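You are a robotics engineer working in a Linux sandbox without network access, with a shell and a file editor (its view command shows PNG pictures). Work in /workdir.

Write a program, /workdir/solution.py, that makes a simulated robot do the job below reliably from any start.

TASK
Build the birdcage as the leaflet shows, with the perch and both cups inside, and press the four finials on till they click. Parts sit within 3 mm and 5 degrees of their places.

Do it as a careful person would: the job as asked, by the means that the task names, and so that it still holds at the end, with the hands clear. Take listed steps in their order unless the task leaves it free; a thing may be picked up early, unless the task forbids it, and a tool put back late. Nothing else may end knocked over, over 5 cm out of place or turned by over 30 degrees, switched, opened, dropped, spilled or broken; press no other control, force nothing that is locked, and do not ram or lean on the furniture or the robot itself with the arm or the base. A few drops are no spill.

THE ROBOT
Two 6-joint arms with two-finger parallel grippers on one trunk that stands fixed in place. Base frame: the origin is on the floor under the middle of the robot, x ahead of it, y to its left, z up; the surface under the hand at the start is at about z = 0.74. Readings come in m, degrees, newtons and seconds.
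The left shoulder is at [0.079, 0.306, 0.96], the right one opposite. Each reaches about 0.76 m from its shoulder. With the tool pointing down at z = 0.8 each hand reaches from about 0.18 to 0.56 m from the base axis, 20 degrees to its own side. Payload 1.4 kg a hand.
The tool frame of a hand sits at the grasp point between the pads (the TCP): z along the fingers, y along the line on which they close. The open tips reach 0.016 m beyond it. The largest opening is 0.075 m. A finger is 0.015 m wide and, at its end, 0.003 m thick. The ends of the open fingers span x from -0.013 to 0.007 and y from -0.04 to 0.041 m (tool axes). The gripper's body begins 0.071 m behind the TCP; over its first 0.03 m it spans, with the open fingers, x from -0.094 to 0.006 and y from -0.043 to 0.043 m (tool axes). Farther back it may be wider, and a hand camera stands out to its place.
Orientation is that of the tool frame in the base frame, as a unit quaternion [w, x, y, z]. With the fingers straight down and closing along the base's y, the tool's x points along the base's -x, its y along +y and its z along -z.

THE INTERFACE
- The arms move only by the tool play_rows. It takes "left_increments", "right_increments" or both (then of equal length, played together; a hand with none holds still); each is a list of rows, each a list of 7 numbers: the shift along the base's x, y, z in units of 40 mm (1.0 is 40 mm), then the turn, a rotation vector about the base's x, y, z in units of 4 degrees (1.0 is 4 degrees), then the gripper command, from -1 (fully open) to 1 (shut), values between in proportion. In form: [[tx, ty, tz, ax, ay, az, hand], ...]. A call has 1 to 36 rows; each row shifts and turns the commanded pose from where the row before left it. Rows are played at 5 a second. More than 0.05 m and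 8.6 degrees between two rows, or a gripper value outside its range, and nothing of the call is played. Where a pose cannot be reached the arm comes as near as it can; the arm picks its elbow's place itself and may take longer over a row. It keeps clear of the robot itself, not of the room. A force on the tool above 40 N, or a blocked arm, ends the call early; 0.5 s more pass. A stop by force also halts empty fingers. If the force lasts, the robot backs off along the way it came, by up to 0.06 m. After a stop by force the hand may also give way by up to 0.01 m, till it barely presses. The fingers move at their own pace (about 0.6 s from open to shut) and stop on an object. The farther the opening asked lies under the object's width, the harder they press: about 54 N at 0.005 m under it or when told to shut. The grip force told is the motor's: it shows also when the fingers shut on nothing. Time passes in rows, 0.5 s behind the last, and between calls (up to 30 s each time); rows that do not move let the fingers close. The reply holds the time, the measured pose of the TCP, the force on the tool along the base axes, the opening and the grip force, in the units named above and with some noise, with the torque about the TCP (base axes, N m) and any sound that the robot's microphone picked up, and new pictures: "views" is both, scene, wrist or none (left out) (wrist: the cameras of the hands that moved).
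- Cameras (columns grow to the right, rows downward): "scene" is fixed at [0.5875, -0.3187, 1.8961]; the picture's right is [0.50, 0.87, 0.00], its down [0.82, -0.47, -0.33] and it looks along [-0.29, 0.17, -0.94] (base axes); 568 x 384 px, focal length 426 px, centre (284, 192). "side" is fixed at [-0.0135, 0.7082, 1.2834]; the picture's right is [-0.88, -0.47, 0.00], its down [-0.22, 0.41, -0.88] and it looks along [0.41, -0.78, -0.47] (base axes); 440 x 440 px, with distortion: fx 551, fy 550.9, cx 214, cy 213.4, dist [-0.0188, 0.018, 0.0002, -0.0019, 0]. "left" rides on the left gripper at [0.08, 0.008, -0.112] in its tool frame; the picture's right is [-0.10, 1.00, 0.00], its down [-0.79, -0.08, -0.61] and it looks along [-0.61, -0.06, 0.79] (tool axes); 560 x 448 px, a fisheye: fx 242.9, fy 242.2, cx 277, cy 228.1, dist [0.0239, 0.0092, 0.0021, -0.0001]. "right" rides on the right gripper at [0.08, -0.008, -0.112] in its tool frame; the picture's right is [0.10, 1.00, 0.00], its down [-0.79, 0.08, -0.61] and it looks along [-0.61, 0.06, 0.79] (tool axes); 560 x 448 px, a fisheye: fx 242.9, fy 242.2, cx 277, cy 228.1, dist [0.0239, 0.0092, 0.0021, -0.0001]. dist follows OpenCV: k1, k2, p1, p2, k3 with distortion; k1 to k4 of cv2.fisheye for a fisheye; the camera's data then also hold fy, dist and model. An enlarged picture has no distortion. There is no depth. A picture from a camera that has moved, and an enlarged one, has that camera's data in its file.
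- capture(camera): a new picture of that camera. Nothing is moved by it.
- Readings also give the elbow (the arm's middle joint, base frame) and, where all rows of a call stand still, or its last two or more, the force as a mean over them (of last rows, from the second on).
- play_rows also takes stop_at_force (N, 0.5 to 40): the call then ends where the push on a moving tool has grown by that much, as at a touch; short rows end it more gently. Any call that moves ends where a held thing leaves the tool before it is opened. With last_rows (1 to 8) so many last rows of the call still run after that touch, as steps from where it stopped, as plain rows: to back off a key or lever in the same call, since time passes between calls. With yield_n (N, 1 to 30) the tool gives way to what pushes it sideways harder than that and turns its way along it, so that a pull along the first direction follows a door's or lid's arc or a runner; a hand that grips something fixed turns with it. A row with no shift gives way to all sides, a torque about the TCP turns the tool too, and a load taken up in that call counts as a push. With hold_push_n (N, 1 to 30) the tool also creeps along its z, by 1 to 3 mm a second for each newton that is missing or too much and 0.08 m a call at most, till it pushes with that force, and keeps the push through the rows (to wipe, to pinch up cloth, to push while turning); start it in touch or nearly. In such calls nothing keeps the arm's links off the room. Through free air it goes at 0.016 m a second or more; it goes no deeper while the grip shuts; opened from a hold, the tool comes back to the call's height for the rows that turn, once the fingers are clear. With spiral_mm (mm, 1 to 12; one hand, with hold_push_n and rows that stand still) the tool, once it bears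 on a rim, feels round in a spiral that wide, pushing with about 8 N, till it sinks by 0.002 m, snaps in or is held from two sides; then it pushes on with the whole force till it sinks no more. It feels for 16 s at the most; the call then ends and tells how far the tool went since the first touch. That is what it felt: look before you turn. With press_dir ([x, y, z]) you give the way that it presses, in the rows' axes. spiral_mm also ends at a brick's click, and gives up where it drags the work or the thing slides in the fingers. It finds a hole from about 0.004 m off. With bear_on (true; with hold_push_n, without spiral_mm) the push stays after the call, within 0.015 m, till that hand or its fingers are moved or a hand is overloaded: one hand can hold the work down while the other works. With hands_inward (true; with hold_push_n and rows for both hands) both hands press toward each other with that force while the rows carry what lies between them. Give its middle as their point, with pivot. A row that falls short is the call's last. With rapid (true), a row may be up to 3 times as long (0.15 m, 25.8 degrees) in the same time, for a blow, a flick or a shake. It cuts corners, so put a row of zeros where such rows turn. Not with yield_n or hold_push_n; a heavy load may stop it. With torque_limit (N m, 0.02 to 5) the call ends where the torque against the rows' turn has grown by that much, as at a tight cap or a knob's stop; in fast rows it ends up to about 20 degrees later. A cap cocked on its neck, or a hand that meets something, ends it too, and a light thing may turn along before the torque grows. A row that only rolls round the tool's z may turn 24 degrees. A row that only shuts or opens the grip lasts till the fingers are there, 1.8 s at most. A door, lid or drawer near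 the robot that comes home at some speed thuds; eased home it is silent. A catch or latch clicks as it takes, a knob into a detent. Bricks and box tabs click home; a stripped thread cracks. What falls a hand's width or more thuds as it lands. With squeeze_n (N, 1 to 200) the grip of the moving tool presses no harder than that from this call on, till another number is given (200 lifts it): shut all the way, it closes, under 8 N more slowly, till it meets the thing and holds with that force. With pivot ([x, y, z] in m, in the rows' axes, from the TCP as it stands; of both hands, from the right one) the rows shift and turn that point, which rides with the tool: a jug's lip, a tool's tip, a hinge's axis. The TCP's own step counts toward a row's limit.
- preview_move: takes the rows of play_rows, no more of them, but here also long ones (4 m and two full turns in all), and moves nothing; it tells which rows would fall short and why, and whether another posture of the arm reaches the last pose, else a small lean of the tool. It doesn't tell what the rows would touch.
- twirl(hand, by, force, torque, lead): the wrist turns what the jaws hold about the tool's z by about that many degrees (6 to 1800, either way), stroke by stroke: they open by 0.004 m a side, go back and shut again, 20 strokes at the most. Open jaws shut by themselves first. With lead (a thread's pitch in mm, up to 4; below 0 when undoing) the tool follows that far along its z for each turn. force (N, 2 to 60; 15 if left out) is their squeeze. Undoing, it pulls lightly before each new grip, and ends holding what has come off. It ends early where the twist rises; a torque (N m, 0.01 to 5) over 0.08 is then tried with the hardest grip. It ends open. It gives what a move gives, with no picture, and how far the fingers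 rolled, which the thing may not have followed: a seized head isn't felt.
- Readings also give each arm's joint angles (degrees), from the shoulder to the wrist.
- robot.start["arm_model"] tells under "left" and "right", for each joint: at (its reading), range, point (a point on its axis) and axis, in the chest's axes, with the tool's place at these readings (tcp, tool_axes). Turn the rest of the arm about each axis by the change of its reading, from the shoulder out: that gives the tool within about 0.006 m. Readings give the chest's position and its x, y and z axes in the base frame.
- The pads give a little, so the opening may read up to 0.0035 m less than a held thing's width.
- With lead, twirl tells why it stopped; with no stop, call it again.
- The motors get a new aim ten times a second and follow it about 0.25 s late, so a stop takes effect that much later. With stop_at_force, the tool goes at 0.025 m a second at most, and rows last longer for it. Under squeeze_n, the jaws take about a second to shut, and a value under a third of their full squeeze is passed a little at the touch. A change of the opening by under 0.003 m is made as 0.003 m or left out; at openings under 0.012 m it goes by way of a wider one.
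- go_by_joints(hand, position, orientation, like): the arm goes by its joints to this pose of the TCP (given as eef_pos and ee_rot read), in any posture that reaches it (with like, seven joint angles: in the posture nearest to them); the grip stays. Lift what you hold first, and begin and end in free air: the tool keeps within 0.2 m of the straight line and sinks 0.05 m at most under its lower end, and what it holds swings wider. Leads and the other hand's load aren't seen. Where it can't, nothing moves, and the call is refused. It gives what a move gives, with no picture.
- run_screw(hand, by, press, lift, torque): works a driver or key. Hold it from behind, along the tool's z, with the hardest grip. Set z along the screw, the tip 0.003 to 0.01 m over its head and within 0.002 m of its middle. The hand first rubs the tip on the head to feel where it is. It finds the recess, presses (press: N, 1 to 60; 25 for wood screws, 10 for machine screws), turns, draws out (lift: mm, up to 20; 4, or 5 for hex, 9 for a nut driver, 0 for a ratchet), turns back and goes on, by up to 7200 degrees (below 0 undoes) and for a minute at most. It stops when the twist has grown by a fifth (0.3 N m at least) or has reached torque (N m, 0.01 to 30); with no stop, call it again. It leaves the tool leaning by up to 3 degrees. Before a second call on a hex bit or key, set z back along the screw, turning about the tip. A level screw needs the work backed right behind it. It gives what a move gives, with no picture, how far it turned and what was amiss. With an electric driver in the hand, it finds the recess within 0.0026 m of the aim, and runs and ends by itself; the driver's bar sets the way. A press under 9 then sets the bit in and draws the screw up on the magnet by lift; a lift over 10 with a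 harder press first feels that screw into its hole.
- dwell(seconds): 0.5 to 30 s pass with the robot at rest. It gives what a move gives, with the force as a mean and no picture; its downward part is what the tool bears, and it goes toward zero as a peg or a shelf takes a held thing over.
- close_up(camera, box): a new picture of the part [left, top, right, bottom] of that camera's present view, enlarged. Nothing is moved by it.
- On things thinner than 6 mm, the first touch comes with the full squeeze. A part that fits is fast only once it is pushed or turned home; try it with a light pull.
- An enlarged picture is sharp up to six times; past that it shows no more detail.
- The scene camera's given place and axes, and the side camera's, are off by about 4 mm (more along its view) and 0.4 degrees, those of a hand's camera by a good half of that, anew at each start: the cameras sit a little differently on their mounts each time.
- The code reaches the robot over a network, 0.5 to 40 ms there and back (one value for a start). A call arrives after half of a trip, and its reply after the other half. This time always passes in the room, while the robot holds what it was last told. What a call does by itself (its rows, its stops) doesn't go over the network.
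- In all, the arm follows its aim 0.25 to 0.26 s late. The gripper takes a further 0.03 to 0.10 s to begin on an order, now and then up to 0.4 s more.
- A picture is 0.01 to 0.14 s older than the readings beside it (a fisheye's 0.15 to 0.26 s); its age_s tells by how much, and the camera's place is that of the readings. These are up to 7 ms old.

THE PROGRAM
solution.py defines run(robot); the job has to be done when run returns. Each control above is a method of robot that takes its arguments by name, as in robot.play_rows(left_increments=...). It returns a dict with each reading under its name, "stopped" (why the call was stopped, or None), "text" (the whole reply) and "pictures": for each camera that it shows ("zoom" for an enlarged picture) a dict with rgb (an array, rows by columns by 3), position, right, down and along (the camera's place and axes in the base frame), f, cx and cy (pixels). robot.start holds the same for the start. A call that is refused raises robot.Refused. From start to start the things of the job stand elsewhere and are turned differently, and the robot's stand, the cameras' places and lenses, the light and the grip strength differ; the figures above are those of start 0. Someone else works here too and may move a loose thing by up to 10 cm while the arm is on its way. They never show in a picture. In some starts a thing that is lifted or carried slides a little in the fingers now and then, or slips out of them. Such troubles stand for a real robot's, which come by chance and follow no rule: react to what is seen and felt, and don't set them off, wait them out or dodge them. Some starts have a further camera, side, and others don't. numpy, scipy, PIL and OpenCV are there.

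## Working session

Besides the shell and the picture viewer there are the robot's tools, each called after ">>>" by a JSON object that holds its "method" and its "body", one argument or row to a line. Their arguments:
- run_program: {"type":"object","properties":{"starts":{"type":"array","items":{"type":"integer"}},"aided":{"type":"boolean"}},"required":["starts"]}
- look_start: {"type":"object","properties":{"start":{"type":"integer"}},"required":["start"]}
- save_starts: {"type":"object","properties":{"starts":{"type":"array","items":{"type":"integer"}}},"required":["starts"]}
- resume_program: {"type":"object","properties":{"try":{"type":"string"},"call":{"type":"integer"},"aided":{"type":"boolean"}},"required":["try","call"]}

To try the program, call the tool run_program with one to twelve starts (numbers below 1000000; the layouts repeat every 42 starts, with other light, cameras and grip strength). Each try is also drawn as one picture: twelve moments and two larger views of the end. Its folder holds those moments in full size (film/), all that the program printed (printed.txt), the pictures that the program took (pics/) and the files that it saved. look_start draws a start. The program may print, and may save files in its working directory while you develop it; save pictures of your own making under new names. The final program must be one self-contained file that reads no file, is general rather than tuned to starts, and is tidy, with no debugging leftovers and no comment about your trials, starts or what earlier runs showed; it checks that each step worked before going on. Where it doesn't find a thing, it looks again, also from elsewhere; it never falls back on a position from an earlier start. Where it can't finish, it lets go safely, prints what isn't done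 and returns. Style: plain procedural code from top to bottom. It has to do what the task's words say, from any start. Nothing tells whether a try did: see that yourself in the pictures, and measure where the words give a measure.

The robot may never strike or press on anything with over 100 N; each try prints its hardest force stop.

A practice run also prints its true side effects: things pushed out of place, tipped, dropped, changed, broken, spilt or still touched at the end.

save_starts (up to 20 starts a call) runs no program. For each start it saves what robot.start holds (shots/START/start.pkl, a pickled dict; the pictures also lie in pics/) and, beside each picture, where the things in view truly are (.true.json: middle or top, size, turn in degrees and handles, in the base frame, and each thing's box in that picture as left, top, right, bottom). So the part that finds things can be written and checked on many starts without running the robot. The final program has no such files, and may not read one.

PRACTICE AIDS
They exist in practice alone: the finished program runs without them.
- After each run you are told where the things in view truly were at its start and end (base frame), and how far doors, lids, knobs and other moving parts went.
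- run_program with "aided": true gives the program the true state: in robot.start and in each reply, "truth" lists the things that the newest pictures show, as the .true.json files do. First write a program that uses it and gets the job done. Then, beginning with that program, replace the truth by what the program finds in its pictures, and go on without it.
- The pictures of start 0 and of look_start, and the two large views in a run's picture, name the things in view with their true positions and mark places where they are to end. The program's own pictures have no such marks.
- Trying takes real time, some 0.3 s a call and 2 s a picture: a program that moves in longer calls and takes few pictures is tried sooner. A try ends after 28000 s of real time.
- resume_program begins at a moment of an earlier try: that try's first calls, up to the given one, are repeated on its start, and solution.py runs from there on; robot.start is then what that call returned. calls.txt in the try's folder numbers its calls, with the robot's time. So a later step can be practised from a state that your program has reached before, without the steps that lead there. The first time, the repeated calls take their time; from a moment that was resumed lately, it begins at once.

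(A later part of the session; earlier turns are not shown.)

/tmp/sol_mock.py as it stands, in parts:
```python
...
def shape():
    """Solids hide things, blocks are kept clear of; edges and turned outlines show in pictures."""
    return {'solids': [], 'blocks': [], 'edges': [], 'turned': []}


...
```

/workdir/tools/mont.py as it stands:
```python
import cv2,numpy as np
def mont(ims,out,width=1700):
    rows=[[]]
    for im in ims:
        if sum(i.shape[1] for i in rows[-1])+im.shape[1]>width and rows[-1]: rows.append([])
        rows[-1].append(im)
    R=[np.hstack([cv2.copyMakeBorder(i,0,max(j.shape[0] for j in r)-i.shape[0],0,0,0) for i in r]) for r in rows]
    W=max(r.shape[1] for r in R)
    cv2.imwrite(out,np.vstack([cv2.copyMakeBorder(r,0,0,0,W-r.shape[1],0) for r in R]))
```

```bash
cd /workdir; cat tools/fm.py; python3 tools/fm.py 030_start133 my/t.png 1 378 384; ls my | head -50; ls runs | tail -12; cat tools/devtail.py | head -150
```

```text
"""mont.py RUN out.png scale n1 n2 ... : montage of fit pictures (n or n:x0,y0,x1,y1)"""
import sys,cv2,numpy as np
run,out,sc=sys.argv[1],sys.argv[2],float(sys.argv[3]); ims=[]
for a in sys.argv[4:]:
    n,_,box=a.partition(':')
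    im=cv2.imread('/workdir/runs/%s/f%04d.jpg'%(run,int(n)))
    if box: x0,y0,x1,y1=map(int,box.split(',')); im=im[y0:y1,x0:x1]
    im=cv2.resize(im,None,fx=sc,fy=sc,interpolation=cv2.INTER_CUBIC if sc>1 else cv2.INTER_AREA)
    im=(255*(im/255.)**.75).astype(np.uint8)
    cv2.putText(im,n,(4,16),0,.55,(255,255,0),2); ims.append(im)
rows=[[]]
for im in ims:
    if sum(i.shape[1] for i in rows[-1])+im.shape[1]>1700 and rows[-1]: rows.append([])
    rows[-1].append(im)
R=[np.hstack([cv2.copyMakeBorder(i,0,max(j.shape[0] for j in r)-i.shape[0],0,0,0) for i in r]) for r in rows]
W=max(r.shape[1] for r in R)
cv2.imwrite(out,np.vstack([cv2.copyMakeBorder(r,0,0,0,W-r.shape[1],0) for r in R]))
a.png
b.png
cal.pkl
l.png
m.png
m14.txt
m2.png
m7.txt
mv.py
p131.py
p140.py
spots.pkl
t.png
028_start125
028_start130
028_start140
028_start151
029_start126
029_start127
029_start128
029_start182
030_start129
030_start131
030_start132
030_start133
# ---- development recorder (never part of the final program)
import pickle, time, traceback, sys as _sys, os as _os
np.set_printoptions(precision=4, suppress=True, linewidth=220)
DEV = {'log': open('dev.txt', 'w'), 'n': 0, 'clock': 0, 'calls': 0, 'reply': None, 'moves': []}
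def say(*a):
    print('%6.1f #%d' % (DEV['clock'], DEV['calls']), *a, file=DEV['log'], flush=True)
def off(A, B):
    return '%s %s' % (((A[:3, 3] - B[:3, 3]) / MM).round(1), (rotation_of(A @ inv(B)) / DEG).round(1))
class Rec:
    def __init__(s, r): s.r = r; s.start = r.start; s.Refused = r.Refused
    def __getattr__(s, k):
        def f(**kw):
            r = getattr(s.r, k)(**kw); DEV['calls'] += 1
            if 'clock' in r: DEV['clock'] = r['clock']; DEV['reply'] = r
            if r.get('truth'): DEV['truth'] = r['truth']
            t = r.get('text', '')
            extra = [l for l in t.split('\n') if l and not l.startswith(('clock', 'head pan', 'left_', 'right_', 'chest', 'stops so', 'left joints', 'right joints')) and k not in ('capture', 'close_up')]
            if 'left_force' in r: DEV['moves'].append((DEV['calls'], {h: (ARMS[h]['aim'].copy(), reading(r, h), r[h + '_force'], r[h + '_torque']) for h in ARMS}))
            if r.get('stopped') or extra: say('!!', k, r.get('stopped'), extra)
            return r
        return f
_fit = fit
def fit(cams, bodies, twists, others=(), wide=True):
    f = _fit(cams, bodies, twists, others)
    DEV['n'] += 1
    DEV.setdefault('fits', {})[DEV['n']] = ([dict({k: v for k, v in c.items() if k not in ('rgb', 'maps')}, sum=int(c['rgb'][::4, ::4].sum())) for c in cams], list(bodies), twists, list(others), wide, f)
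    moved = [(p, f['move'] @ T) for p, T in bodies]
    ims = []
    for cam in cams:
        im = cam['rgb'][..., ::-1].copy()
        e = expected_edges(cam, moved, list(others) + cam.get('screens', []), np.eye(6))
        if len(e['pixels']):
            o, c = measure(cam, e, 1.5)
            for p, oo, cc in zip(e['pixels'].round().astype(int), o, c):
                im[p[1], p[0]:p[0] + 1 + (cam['model'] != 'fisheye')] = im[p[1] + (cam['model'] != 'fisheye'), p[0]:p[0] + 1 + (cam['model'] != 'fisheye')] = (0, 255, 0) if abs(oo) < .9 and cc > .4 else (255, 0, 255)
        ims.append(cv2.copyMakeBorder(im, 0, 560 - im.shape[0], 0, 0, 0) if len(cams) > 1 else im)
    cv2.imwrite('f%04d.jpg' % DEV['n'], np.hstack(ims), [1, 93, cv2.IMWRITE_JPEG_SAMPLING_FACTOR, cv2.IMWRITE_JPEG_SAMPLING_FACTOR_444])
    kind = [k for k, v in SHAPES.items() if v is bodies[0][0]]
    say('  fit %d %s<%s %s x%d share %.2f n %d' % (DEV['n'], _sys._getframe(1).f_code.co_name, _sys._getframe(2).f_code.co_name, kind, len(cams), f['share'], f['count']), off(moved[0][1], bodies[0][1]))
    return f
def dump(name='state.pkl'):
    pickle.dump({'ARMS': ARMS, 'THINGS': THINGS}, open(name, 'wb'))
def checkpoint(label=''):
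    say('CHECKPOINT', label); NOTES['label'] = label
    pickle.dump({k: globals()[k] for k in ('ARMS', 'THINGS', 'PLACED', 'NOTES', 'FALLEN', 'SPOILT') if k in globals()}, open('ck%d.pkl' % DEV['calls'], 'wb'))
def restore():
    if 'SAVED' not in globals(): return False
    import base64
    DEV['calls'] = SAVED_AT
    for k, v in pickle.loads(base64.b64decode(SAVED)).items():
        globals()[k].clear(); (globals()[k].update if isinstance(v, (dict, set)) else globals()[k].extend)(v)
    return True
def show_things():
    for n, T in THINGS.items():
        if n not in IN_RACK: say(n, T[:3, 3].round(4), round(yaw_of(T) / DEG, 1))
_run = run
def run(robot):
    t = time.process_time()
    try: _run(Rec(robot))
    except Exception:
        say(traceback.format_exc()); print(traceback.format_exc()[-250:] if 'Trouble' not in traceback.format_exc()[-200:] else traceback.format_exc().split('\n')[-2], end=' ')
    dump(); pickle.dump(DEV['moves'], open('moves.pkl', 'wb')); pickle.dump(DEV.get('fits'), open('fits.pkl', 'wb')); say('cpu', time.process_time() - t); print('clock', DEV['clock'], 'calls', DEV['calls'], 'cpu %.0f' % (time.process_time() - t))
def _short(v):
    if isinstance(v, dict) and 'grasp' in v:
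        h = v['hand']; return '%s %s %.2f %s>%s' % (v['name'], h, v['score'], (posture(h, THINGS[v['name']] @ v['grasp']) / DEG).round() if v['name'] in THINGS else '', (posture(h, v['goal'] @ v['grasp']) / DEG).round())
    if isinstance(v, np.ndarray): return (v / MM).round(2) if v.ndim == 1 else '%s/%.0f' % ((v[:3, 3] / MM).round(), yaw_of(v) / DEG)
    if isinstance(v, float): return round(v / MM, 1)
    return v
def _log(name, before=None, after=None):
    f = globals()[name]
    def g(*a, **k):
        if before: before(*a)
        r = f(*a, **k)
        if after: after(r, *a)
        return r
    globals()[name] = g
_st = lambda h, pose, point=(0, 0, 0): (((apply(load_pose(h), point) - apply(THINGS['floor'] @ pose, point)) / MM).round(1), (rotation_of(load_pose(h) @ inv(THINGS['floor'] @ pose)) / DEG).round(1), 'F', ARMS[h]['force'])
_log('take', lambda r, p: say('TAKE', _short(p), 'to', _short(p['goal'])), lambda _, r, p: say('held', ARMS[p['hand']]['opening'], ARMS[p['hand']]['force']))
_log('pull_floor', lambda r, p: say('PULL', p['hand'], p['way'], (posture(p['hand'], THINGS['floor'] @ p['hook']) / DEG).round()))
_log('work_place', None, lambda T: say('WORK', _short(T)))
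_log('miss', None, lambda m, r, h, e, pose, point, post: say('miss', _short(m), post or '', *_st(h, pose, point)))
_log('feel_length', lambda r, h, pose, point: say('TOUCH', *_st(h, pose, point)))
_log('feel_in', None, lambda m, r, h, e, pose, point, post: say('IN', *_st(h, pose, point)))
_log('let_go', lambda r, h, T: say('LETGO', ARMS[h]['load'][0], off(load_pose(h), T), ARMS[h]['force']))
_log('check_seat', None, lambda ok, r, h, n: say('SITS', n))
_log('press_till_click', None, lambda c, r, h, s: say('CLICK True', 'height %.1f' % (height_over(h, s) / MM)))
_log('add_one', lambda r, names: checkpoint(names[0]))
_log('lay_floor', lambda *a: checkpoint('lay'))
_log('learn_arms', lambda r: show_things())
_log('see_rest', None, lambda T, r, h, n, T0: say('REST', n, T is not None and (off(T, T0), 'lies' if T[2, 2] < .7 else 'stands')))
_cl = see_load
def see_load(hand, *a):
    g = ARMS[hand]['gripped']; _cl(hand, *a)
    if norm((ARMS[hand]['gripped'] - g)[:3, 3]) > 3 * MM: say('SLID', ARMS[hand]['load'][0], off(load_pose(hand), true_tool(hand) @ g))
_log('watch', None, lambda ok, r, h, s: say('WATCH', ok, (aimed(other(h)) / DEG).round(), 'eye', _short((inv(THINGS['floor'] @ s) @ true_tool(other(h)) @ ARMS[other(h)]['mount'])[:3, 3]).round()))
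Trouble.__init__ = lambda s, m: say('TROUBLE', m)
_wake = wake
def wake(robot):
    if restore():
        for k in SKIP[:1 if NOTES['label'] == 'lay' else 3]: globals()[k] = lambda *a: None
    else: _wake(robot)
SKIP = ('learn_arms', 'lay_floor', 'work_place'); NOTES = {}
DROPS = globals().get('DROPS', {})      # name -> row of the next carry at which the fingers are opened (practice for the recovery)
_go = go
def go(robot, hand, path, step=0.035):
    arm = ARMS[hand]
    if arm['load'] and arm['load'][0] in DROPS and step == 0.03:
        name = arm['load'][0]; rows = paced(hand, [aimed(hand), *path], step); k = min(DROPS.pop(name), len(rows) - 1)
        rows = np.vstack([rows, [rows[-1]] * 4])[:k + 3]; out = []
        for i, T in enumerate(frames(hand, rows)[-1]):
            out.append([*(T[:3, 3] - arm['aim'][:3, 3]) / 0.04, *rotation_of(T @ inv(arm['aim'])) / (4 * DEG), 1.0 if i < k else 1 - 2 * (grip_of(name)['width'] + .008) / WIDEST]); arm['aim'] = T
        say('DROP', name, k, _short(true_tool(hand, rows[k]) @ arm['load'][1]))
        take_readings(robot.play_rows(**{hand + '_increments': np.array(out).tolist()}))
        nudge(robot, hand, shift(0.02 * Z)); play(robot, hand, [aimed(hand)] * 3)
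    _go(robot, hand, path, step)
_persist = persist
def persist(*a):
    try: return _persist(*a)
    except Trouble: raise
    except Exception:
        say('CRASH', traceback.format_exc()); print('CRASH', traceback.format_exc()[-250:]); raise
_fp = free_path
def free_path(hand, goal, margin):
    t = time.process_time(); p = _fp(hand, goal, margin); DEV['pt'] = DEV.get('pt', 0) + time.process_time() - t
    if p:
        if ARMS[hand]['load'] or margin < .03: say('PATH', ARMS[hand]['load'] and ARMS[hand]['load'][0], margin, len(p), '%.1fs' % DEV['pt'], 'rows', sum(len(paced(hand, [a, b], .03)) for a, b in zip([aimed(hand)] + p, p)))
        DEV.setdefault('paths', []).append([DEV['calls'], hand, aimed(hand)] + p); pickle.dump(DEV['paths'], open('paths.pkl', 'wb')); DEV['pt'] = 0
    return p
```

View /workdir/start0/pics/000_scene.png

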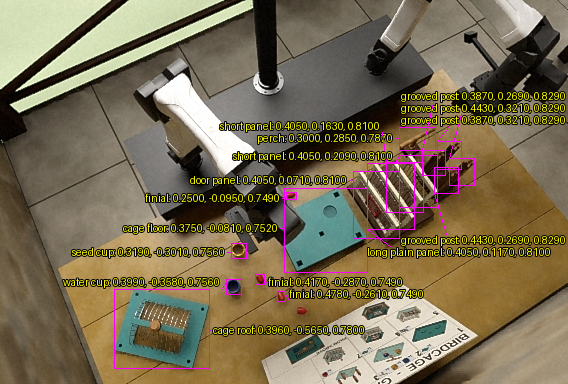

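View /workdir/my/t.png

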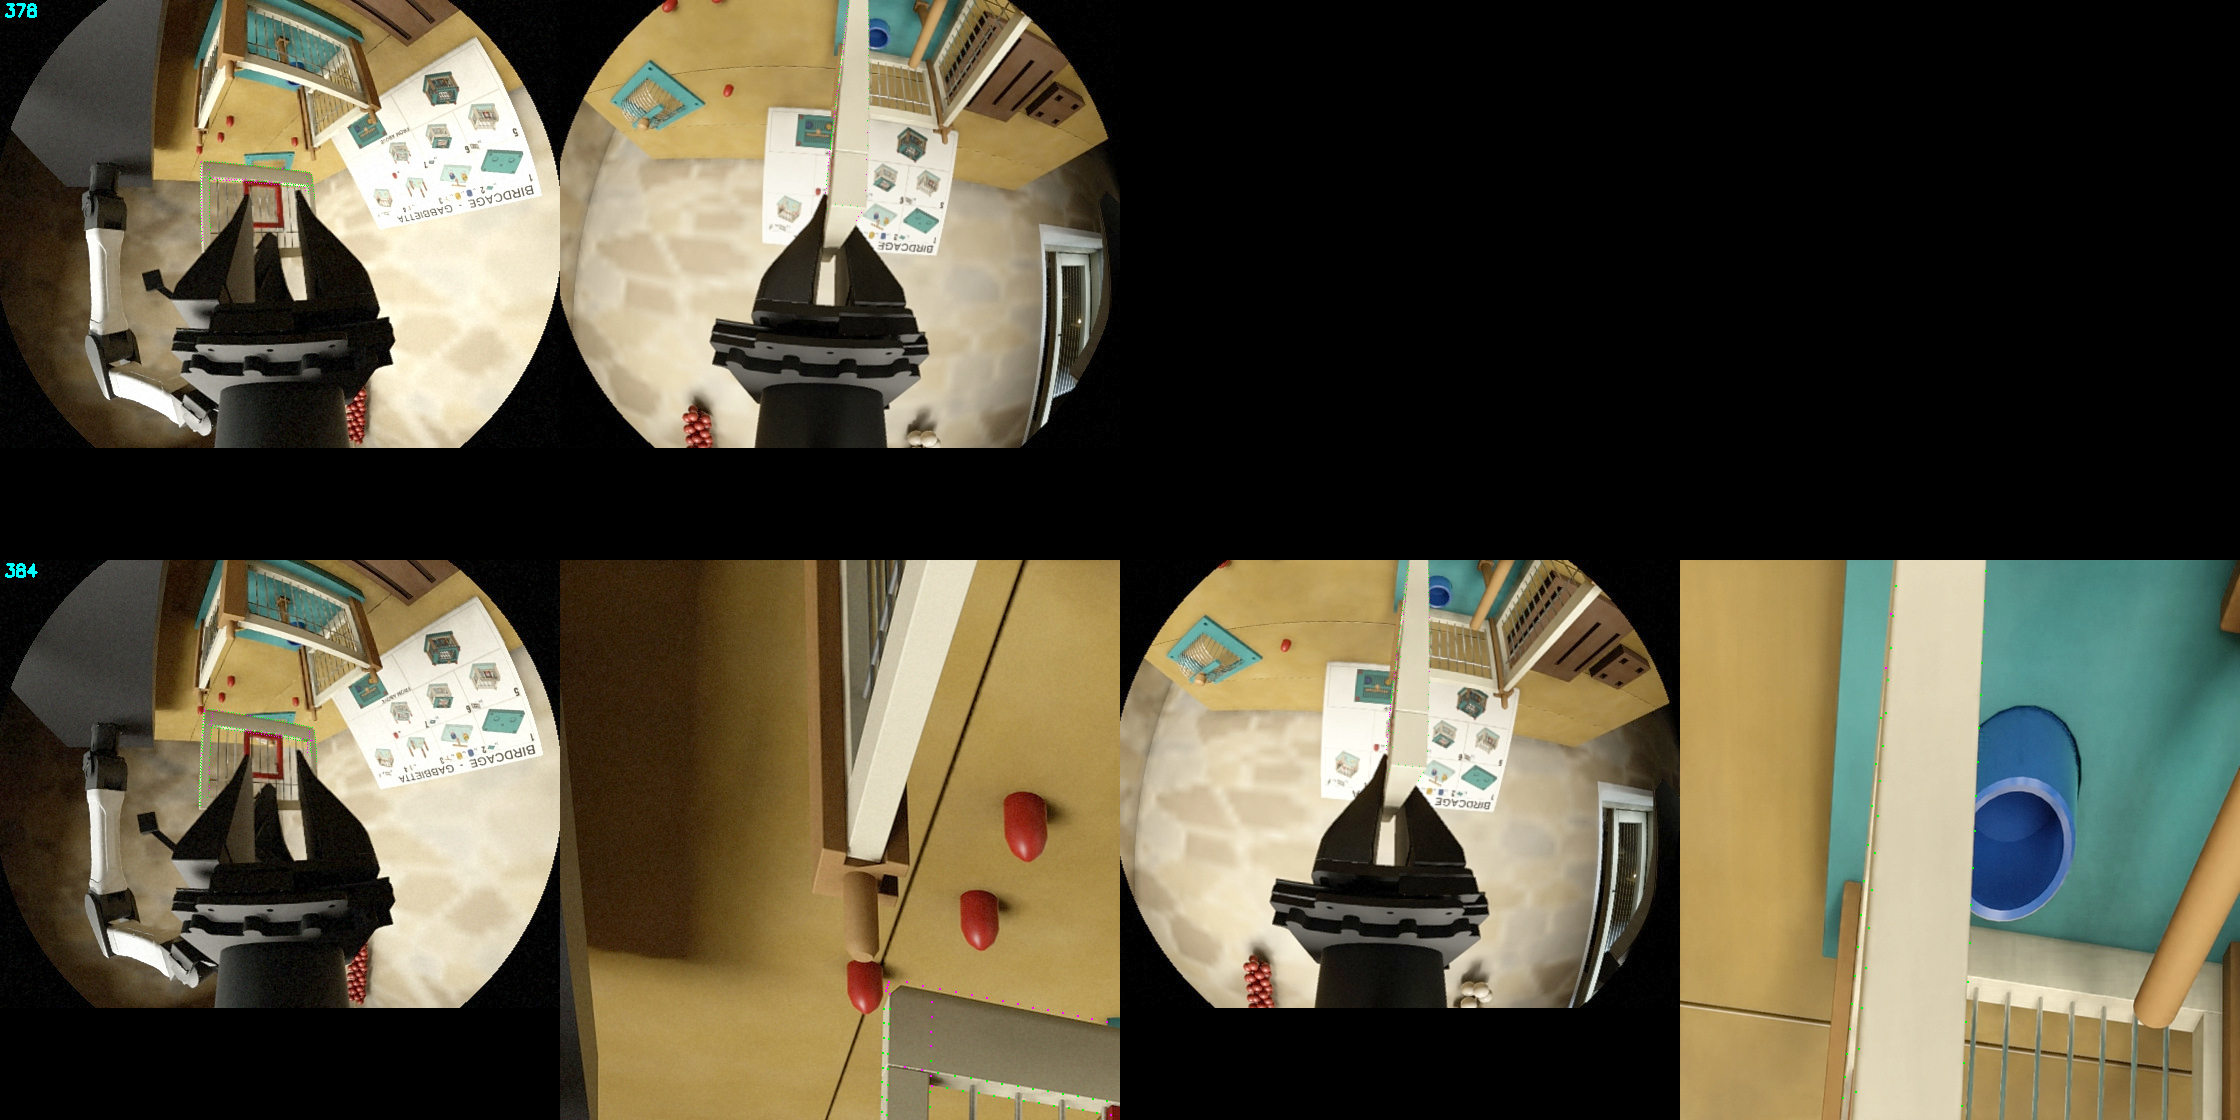

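```bash
cd /workdir; ls *.png exp/*.png 2>/dev/null | head -40; for r in runs/00[1-8]_*; do echo $r $(ls $r/pics 2>/dev/null | wc -l); done; ls runs/020_*/drop_*.png
```

```text
runs/004_start7 8
runs/005_start7 34
runs/006_start7 24
runs/007_start1 60
runs/007_start10 60
runs/007_start16 60
runs/007_start7 60
runs/008_start7 82
runs/020_start0/drop_0039.png
runs/020_start0/drop_0052.png
runs/020_start0/drop_0065.png
runs/020_start0/drop_0079.png
runs/020_start0/drop_0091.png
runs/020_start0/drop_0100.png
runs/020_start0/drop_0108.png
runs/020_start12/drop_0040.png
runs/020_start12/drop_0052.png
runs/020_start12/drop_0065.png
runs/020_start12/drop_0077.png
runs/020_start12/drop_0089.png
runs/020_start12/drop_0102.png
runs/020_start12/drop_0115.png
runs/020_start26/drop_0039.png
runs/020_start26/drop_0051.png
runs/020_start26/drop_0066.png
runs/020_start26/drop_0080.png
runs/020_start26/drop_0092.png
runs/020_start26/drop_0104.png
runs/020_start26/drop_0112.png
runs/020_start7/drop_0042.png
runs/020_start7/drop_0054.png
runs/020_start7/drop_0066.png
runs/020_start7/drop_0081.png
runs/020_start7/drop_0093.png
runs/020_start7/drop_0106.png
runs/020_start7/drop_0119.png
```

```bash
cd /workdir; python3 - <<'E'
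import cv2,glob,numpy as np
for run in ('004_start7','005_start7','006_start7'):
    fs=sorted(glob.glob('runs/%s/pics/*.png'%run))
    ims=[]
    for f in fs:
        im=cv2.imread(f); im=cv2.resize(im,(230,200),interpolation=cv2.INTER_AREA); cv2.putText(im,f.split('/')[-1][:-4],(2,14),0,.45,(0,255,255),1); ims.append(im)
    while len(ims)%8: ims.append(ims[0]*0)
    cv2.imwrite('my/%s.png'%run[:3],np.vstack([np.hstack(ims[i:i+8]) for i in range(0,len(ims),8)]))
E
```

```text
(no output)
```

View /workdir/my/005.png

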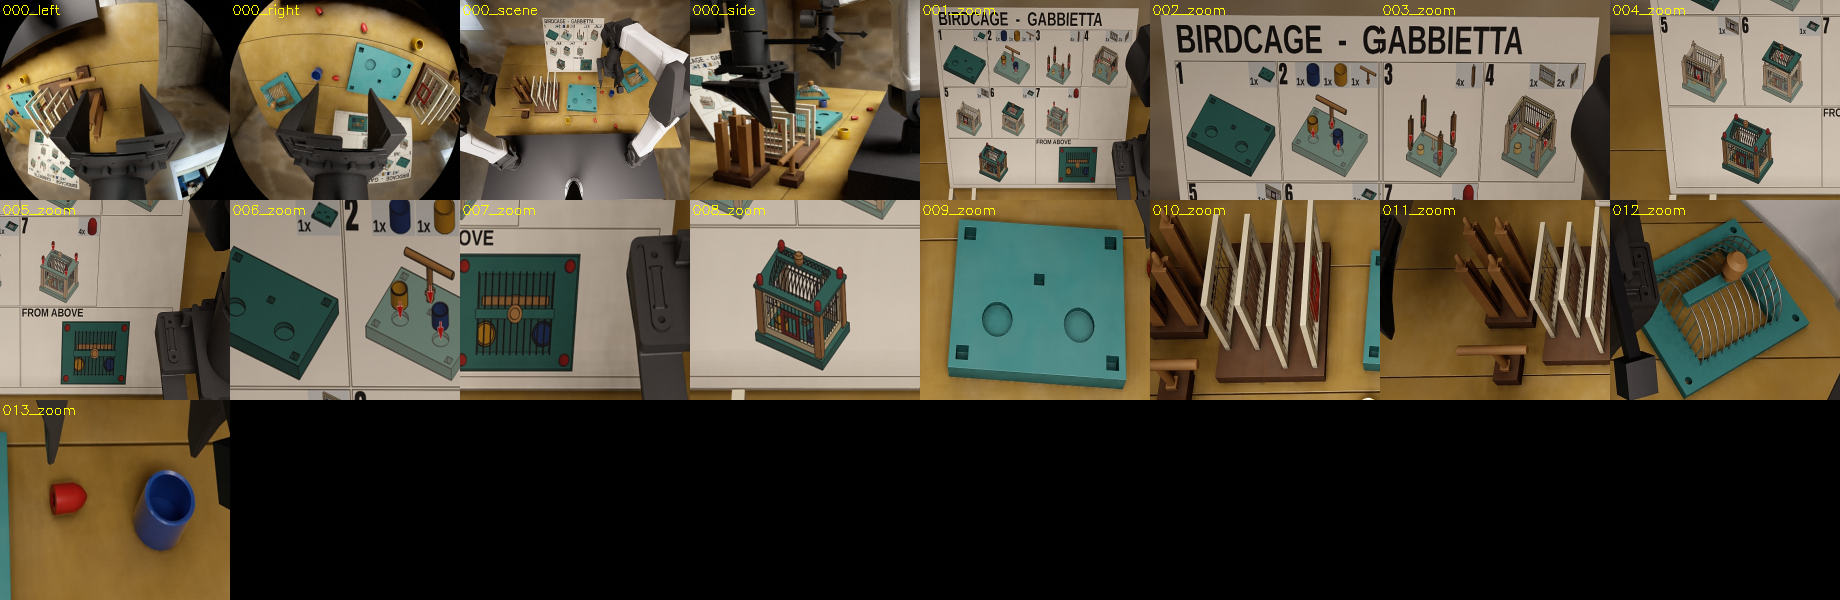

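```bash
cd /workdir; python3 - <<'E'
import cv2,glob,numpy as np
a=cv2.imread('runs/005_start7/pics/004_zoom.png'); print(a.shape)
b=cv2.imread('runs/005_start7/pics/008_zoom.png'); c=cv2.imread('runs/005_start7/pics/010_zoom.png')
h,w=a.shape[:2]
A=cv2.resize(a[int(h*.08):int(h*.5),int(w*.25):int(w*.58)],(700,620),interpolation=cv2.INTER_CUBIC)
B=cv2.resize(b[int(h*.2):int(h*.85),int(w*.25):int(w*.75)],(700,620),interpolation=cv2.INTER_CUBIC)
C=cv2.resize(c[0:h,int(w*.6):w],(450,620),interpolation=cv2.INTER_CUBIC)
cv2.imwrite('my/t.png',np.hstack([A,B,C]))
E
for r in 030_start133 030_start132 030_start129 029_start126 029_start127; do grep -n "TAKE door" -A 14 runs/$r/dev.txt | grep -E "TAKE|WATCH|fit" | cut -c1-150 | head -9; done
```

```text
(384, 568, 3)
547: 875.6 #662 TAKE door panel right 3.55 [ 56.  50.  65.  41. -29.  50.]>[ 49.   6. 128.  19. -27.  44.] to [320. -67. 764.]/-1
548- 887.5 #667   fit 374 locate<see ['door panel'] x1 share 0.81 n 371 [3.  0.2 0.2] [ 0.1 -0.1 -0.9]
549- 889.0 #669   fit 375 locate<see ['door panel'] x1 share 0.82 n 153 [ 0.2 -0.   0.2] [0.1 0.  0.4]
552- 906.1 #677 WATCH True [-43. -30. 121.  42. -12.   8.] eye [-139.  283.  302.]
553- 906.1 #678   fit 376 locate<see_cage ['floor'] x1 share 0.67 n 2048 [-2.1 -2.1  0.5] [ 0.1  0.1 -0.2]
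554- 906.1 #679   fit 377 locate<see_cage ['floor'] x1 share 0.68 n 1009 [1.  3.1 0. ] [ 0.1 -0.2  0. ]
555- 906.1 #679   fit 378 seen<see_load ['door panel'] x2 share 0.63 n 332 [-1.2  0.7  3.3] [ 0.7  0.1 -0.3]
556- 906.1 #679   fit 379 seen<<genexpr> ['door panel'] x2 share 0.66 n 331 [-1.4  1.6  5.6] [0.4 0.3 0.5]
557- 906.1 #679   fit 380 seen<<genexpr> ['door panel'] x2 share 0.66 n 331 [-1.4  1.6 13.6] [0.4 0.3 0.5]
675: 910.3 #735 TAKE door panel left 3.66 [-15.   7. 132.   9.   8. -13.]>[-35.   6. 126.  25.  25. -45.] to [346. 140. 764.]/15
676- 923.6 #742   fit 484 locate<see ['door panel'] x1 share 0.78 n 316 [ 0.8  2.1 -0.6] [0.2 0.1 0.2]
677- 925.1 #744   fit 485 locate<see ['door panel'] x1 share 0.83 n 180 [-0.2 -0.7  0.2] [ 0.   0.  -0.1]
680- 941.3 #751 WATCH True [ 32.  11.  91.  47.  40. -44.] eye [ -59. -279.  269.]
681- 941.3 #752   fit 486 locate<see_cage ['floor'] x1 share 0.63 n 1692 [-0.5  4.2  0.2] [ 0.2 -0.2  0.9]
682- 941.3 #753   fit 487 locate<see_cage ['floor'] x1 share 0.64 n 1065 [-0.   0.2  0.3] [ 0.1 -0.   0.3]
683- 941.3 #753   fit 488 seen<see_load ['door panel'] x2 share 0.49 n 343 [-0.4  1.4  1.4] [-0.4  0.4  1.6]
684- 941.3 #753   fit 489 seen<<genexpr> ['door panel'] x2 share 0.58 n 328 [ 0.4 -0.6  3.8] [-0.4 -0.1  0.2]
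685- 941.3 #753   fit 490 seen<<genexpr> ['door panel'] x2 share 0.49 n 346 [-0.3  1.4 11.4] [-0.5  0.6  1.7]
634: 863.9 #665 TAKE door panel left 3.40 [-36.  43.  74.  35.  17. -31.]>[-29.  15. 112.  35. -26.  58.] to [371.  79. 764.]/-90
635- 875.2 #670   fit 464 locate<see ['door panel'] x1 share 0.77 n 359 [ 1.5 -0.4 -0.3] [-0.1 -0.1 -0. ]
636- 876.7 #672   fit 465 locate<see ['door panel'] x1 share 0.83 n 203 [-0.6  0.2 -0.1] [0.2 0.1 0. ]
639- 895.0 #681 WATCH True [ 67. -27. 145.   3. -17.  14.] eye [ 210. -230.  199.]
640- 895.0 #682   fit 466 locate<see_cage ['floor'] x1 share 0.59 n 1871 [-5.3  3.7  1.7] [ 0.4  0.2 -0. ]
641- 895.0 #682   fit 467 locate<see_cage ['floor'] x1 share 0.59 n 1870 [-5.4  3.7  1.8] [ 0.4  0.1 -0. ]
642- 895.0 #682   fit 468 locate<see_cage ['floor'] x1 share 0.60 n 1870 [-5.4  3.7  1.8] [ 0.4  0.1 -0. ]
643- 895.0 #682   fit 469 locate<see_cage ['floor'] x1 share 0.60 n 1870 [-5.4  3.7  1.8] [ 0.4  0.1 -0. ]
644- 895.0 #683   fit 470 locate<see_cage ['floor'] x1 share 0.47 n 1272 [-0.1 -0.1  1.1] [-0.  -0.1 -0.1]
534: 830.1 #635 TAKE door panel right 3.72 [ 51.  43.  76.  40. -25.  48.]>[ 41.   2. 131.  23. -21.  39.] to [ 321. -107.  764.]/-0
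535- 844.0 #642   fit 371 locate<see ['door panel'] x1 share 0.82 n 357 [-0.8  0.4  1.3] [ 0.2 -0.3 -0.5]
536- 845.6 #644   fit 372 locate<see ['door panel'] x1 share 0.71 n 173 [-1.2  0.8 -0.3] [-0. -0.  0.]
539- 862.5 #651 WATCH True [-43. -12. 117.  32. -20.  24.] eye [-61. 279. 267.]
540- 862.5 #652   fit 373 locate<see_cage ['floor'] x1 share 0.61 n 1620 [-3.  -2.8 -0.2] [ 0.1  0.  -0.4]
541- 862.5 #653   fit 374 locate<see_cage ['floor'] x1 share 0.71 n 1043 [1.  1.2 0.3] [ 0.  -0.1  0.1]
542- 862.5 #653   fit 375 seen<see_load ['door panel'] x2 share 0.46 n 325 [0.5 3.8 3.6] [ 0.8 -0.6  2. ]
543- 862.5 #653   fit 376 seen<<genexpr> ['door panel'] x2 share 0.46 n 327 [0.5 3.8 5.7] [ 0.8 -0.6  2. ]
544- 862.5 #653   fit 377 seen<<genexpr> ['door panel'] x2 share 0.45 n 328 [ 0.4  3.8 13.5] [ 0.8 -0.5  2. ]
570: 847.4 #633 TAKE door panel right 3.57 [ 58.  49.  66.  39. -33.  53.]>[ 52.   5. 129.  18. -30.  47.] to [324. -63. 764.]/-0
571- 861.3 #640   fit 403 locate<see ['door panel'] x1 share 0.76 n 343 [ 0.4 -0.6  2. ] [ 0.   0.1 -0.5]
572- 862.9 #642   fit 404 locate<see ['door panel'] x1 share 0.76 n 152 [-0.1 -1.5 -0.3] [-0.1 -0.  -0.2]
575- 884.0 #652 WATCH True [-48. -34. 123.  39.  -9.   8.] eye [-135.  282.  294.]
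576- 884.0 #653   fit 405 locate<see_cage ['floor'] x1 share 0.65 n 2013 [-0.8 -0.2  1.4] [ 0.2 -0.2 -0.2]
577- 884.0 #654   fit 406 locate<see_cage ['floor'] x1 share 0.63 n 968 [-0.3  3.6  0.1] [ 0.2 -0.1  0.1]
578- 884.0 #654   fit 407 seen<see_load ['door panel'] x2 share 0.56 n 368 [0.4 0.2 1.8] [0.3 0.1 0. ]
579- 884.0 #654   fit 408 seen<<genexpr> ['door panel'] x2 share 0.59 n 359 [-0.7  0.5  4. ] [ 0.4 -0.1  0.4]
580- 884.0 #654   fit 409 seen<<genexpr> ['door panel'] x2 share 0.58 n 359 [-0.7  0.5 11.9] [ 0.4 -0.1  0.4]
```

View /workdir/my/t.png

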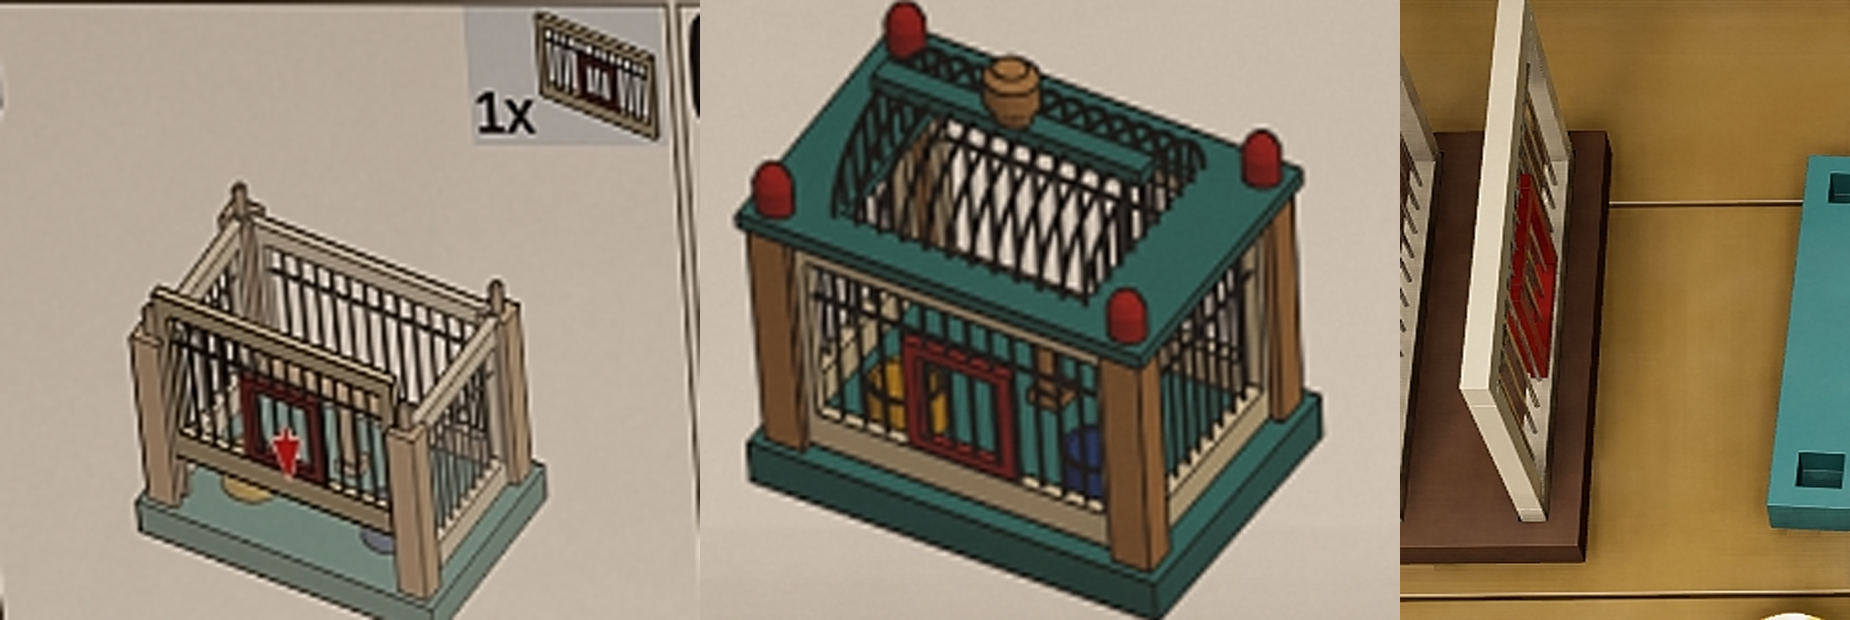

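```bash
cd /workdir; python3 - <<'E'
import json,glob
for s in (0,7):
    for f in sorted(glob.glob('shots/%d/pics/*.true.json'%s))[:4]:
        d=json.load(open(f))
        L=d if isinstance(d,list) else d.get('things',d)
        for t in (L if isinstance(L,list) else L.values()):
            if 'panel' in json.dumps(t): print(s,json.dumps(t)[:260])
        break
E
python3 - <<'E'
import cv2,numpy as np
out=[]
for r,n,box in (('030_start133',378,(190,150,330,270)),('030_start132',488,(130,60,430,300)),('030_start129',471,(130,60,430,300)),('029_start126',375,(130,60,430,300))):
    im=cv2.imread('/workdir/runs/%s/f%04d.jpg'%(r,n)); x0,y0,x1,y1=box
    im=cv2.resize(im[y0:y1,x0:x1],(700,560),interpolation=cv2.INTER_CUBIC); out.append((255*(im/255.)**.7).astype(np.uint8))
cv2.imwrite('/workdir/my/t.png',np.vstack([np.hstack(out[:2]),np.hstack(out[2:])]))
E
```

```text
0 {"name": "short panel", "centre": [0.405, 0.209, 0.81], "size": [0.119, 0.008, 0.128], "yaw": 0.0, "tilt": 0, "foot_top_z": [0.746, 0.874], "box": [132, 165, 190, 266]}
0 {"name": "short panel", "centre": [0.405, 0.163, 0.81], "size": [0.119, 0.008, 0.128], "yaw": 0.0, "tilt": 0, "foot_top_z": [0.746, 0.874], "box": [106, 167, 174, 278]}
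0 {"name": "long plain panel", "centre": [0.405, 0.117, 0.81], "size": [0.169, 0.008, 0.128], "yaw": 0.0, "tilt": 0, "foot_top_z": [0.746, 0.874], "box": [76, 155, 153, 286]}
0 {"name": "door panel", "centre": [0.405, 0.071, 0.81], "size": [0.169, 0.008, 0.128], "yaw": 0.0, "tilt": 0, "foot_top_z": [0.746, 0.874], "box": [57, 158, 141, 285]}
7 {"name": "short panel", "centre": [0.405, 0.259, 0.81], "size": [0.119, 0.008, 0.128], "yaw": 0.0, "tilt": 0, "foot_top_z": [0.746, 0.874], "box": [131, 198, 184, 272]}
7 {"name": "short panel", "centre": [0.405, 0.213, 0.81], "size": [0.119, 0.008, 0.128], "yaw": 0.0, "tilt": 0, "foot_top_z": [0.746, 0.874], "box": [106, 202, 169, 289]}
7 {"name": "long plain panel", "centre": [0.405, 0.167, 0.81], "size": [0.169, 0.008, 0.128], "yaw": 0.0, "tilt": 0, "foot_top_z": [0.746, 0.874], "box": [76, 192, 156, 304]}
7 {"name": "door panel", "centre": [0.405, 0.121, 0.81], "size": [0.169, 0.008, 0.128], "yaw": 0.0, "tilt": 0, "foot_top_z": [0.746, 0.874], "box": [58, 196, 145, 316]}
```

View /workdir/my/t.png

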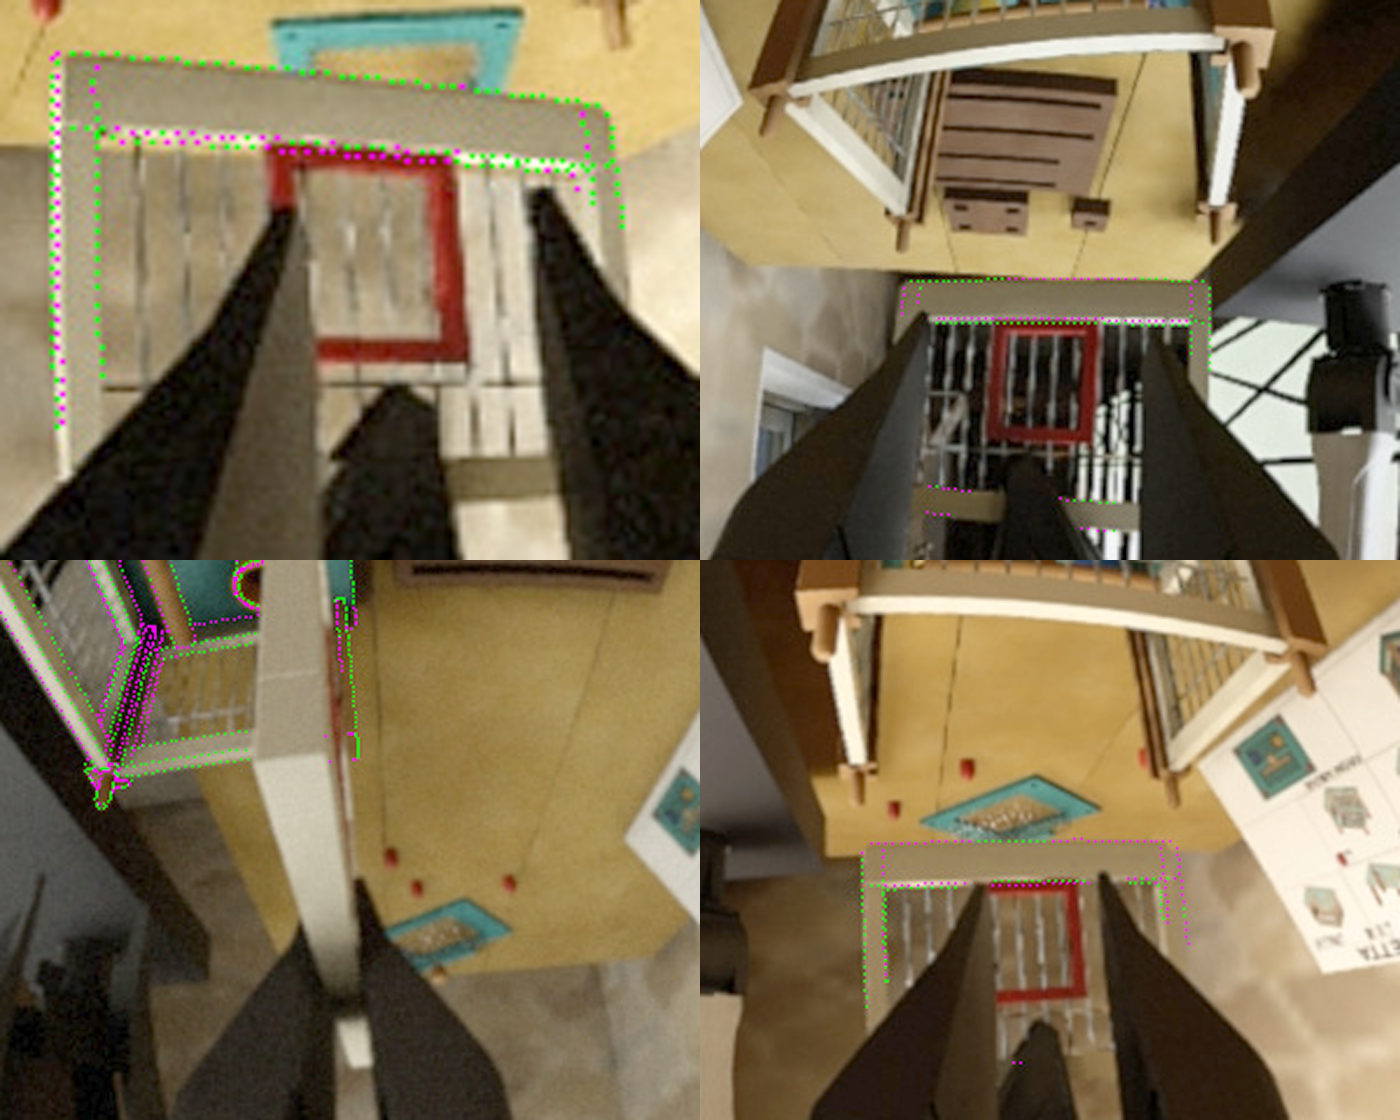

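```bash
cd /workdir; for r in $(ls -d runs/0{17,19,22,23,24,25,26,27,28,29,30}_* 2>/dev/null); do n=$(grep -c "^.*TAKE" $r/dev.txt); s=$(grep "slipped" $r/dev.txt | sed 's/.*TROUBLE the //; s/ slipped.*//' | tr '\n' ','); l=$(grep "SLID" $r/dev.txt | awk '{print $4}' | tr '\n' ','); echo "${r#runs/} takes $n out: $s slid: $l"; done
```

```text
017_start11 takes 26 out: floor,roof, slid: water,water,long,short,short,
017_start20 takes 23 out:  slid: finial,finial,seed,water,roof,roof,roof,roof,roof,roof,roof,
017_start3 takes 17 out:  slid: 
017_start4 takes 24 out:  slid: finial,roof,roof,
019_start2 takes 21 out:  slid: door,door,door,roof,
019_start20 takes 23 out: floor, slid: post,long,short,short,short,short,door,roof,roof,finial,
019_start3 takes 25 out:  slid: long,short,short,
019_start36 takes 20 out: finial 1, slid: finial,finial,floor,short,short,roof,
022_start102 takes 26 out:  slid: long,
022_start97 takes 26 out:  slid: finial,finial,short,short,short,short,short,short,short,short,door,
022_start98 takes 20 out:  slid: post,
022_start99 takes 26 out:  slid: finial,finial,post,long,long,long,long,long,long,long,long,long,long,long,long,long,long,long,long,long,short,short,long,long,long,long,long,long,
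023_start103 takes 17 out:  slid: short,short,short,
023_start105 takes 32 out:  slid: short,short,roof,finial,
023_start98 takes 23 out:  slid: short,short,
023_start99 takes 34 out:  slid: finial,finial,finial,finial,long,door,door,door,door,door,door,door,door,finial,finial,
024_start103 takes 24 out:  slid: 
024_start106 takes 22 out:  slid: door,door,roof,
024_start107 takes 33 out:  slid: 
024_start99 takes 30 out:  slid: roof,roof,roof,roof,
025_start109 takes 0 out:  slid: 
025_start112 takes 24 out:  slid: short,roof,
025_start113 takes 24 out:  slid: roof,
025_start114 takes 22 out:  slid: long,
026_start116 takes 24 out: floor, slid: long,roof,
026_start117 takes 22 out:  slid: short,roof,
026_start118 takes 23 out:  slid: 
026_start119 takes 24 out:  slid: long,roof,
027_start121 takes 24 out:  slid: long,door,roof,
027_start122 takes 24 out:  slid: short,short,roof,
027_start123 takes 26 out:  slid: long,short,short,short,roof,roof,roof,
027_start124 takes 22 out:  slid: short,roof,roof,
028_start125 takes 23 out:  slid: short,door,
028_start130 takes 23 out:  slid: door,
028_start140 takes 16 out:  slid: post,
028_start151 takes 23 out:  slid: roof,
029_start126 takes 22 out:  slid: roof,
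029_start127 takes 22 out:  slid: short,short,short,roof,roof,roof,
029_start128 takes 21 out:  slid: short,roof,
029_start182 takes 24 out:  slid: short,short,
030_start129 takes 23 out:  slid: roof,
030_start131 takes 28 out: post 2, slid: 
030_start132 takes 27 out:  slid: roof,
030_start133 takes 24 out:  slid: door,roof,roof,
```

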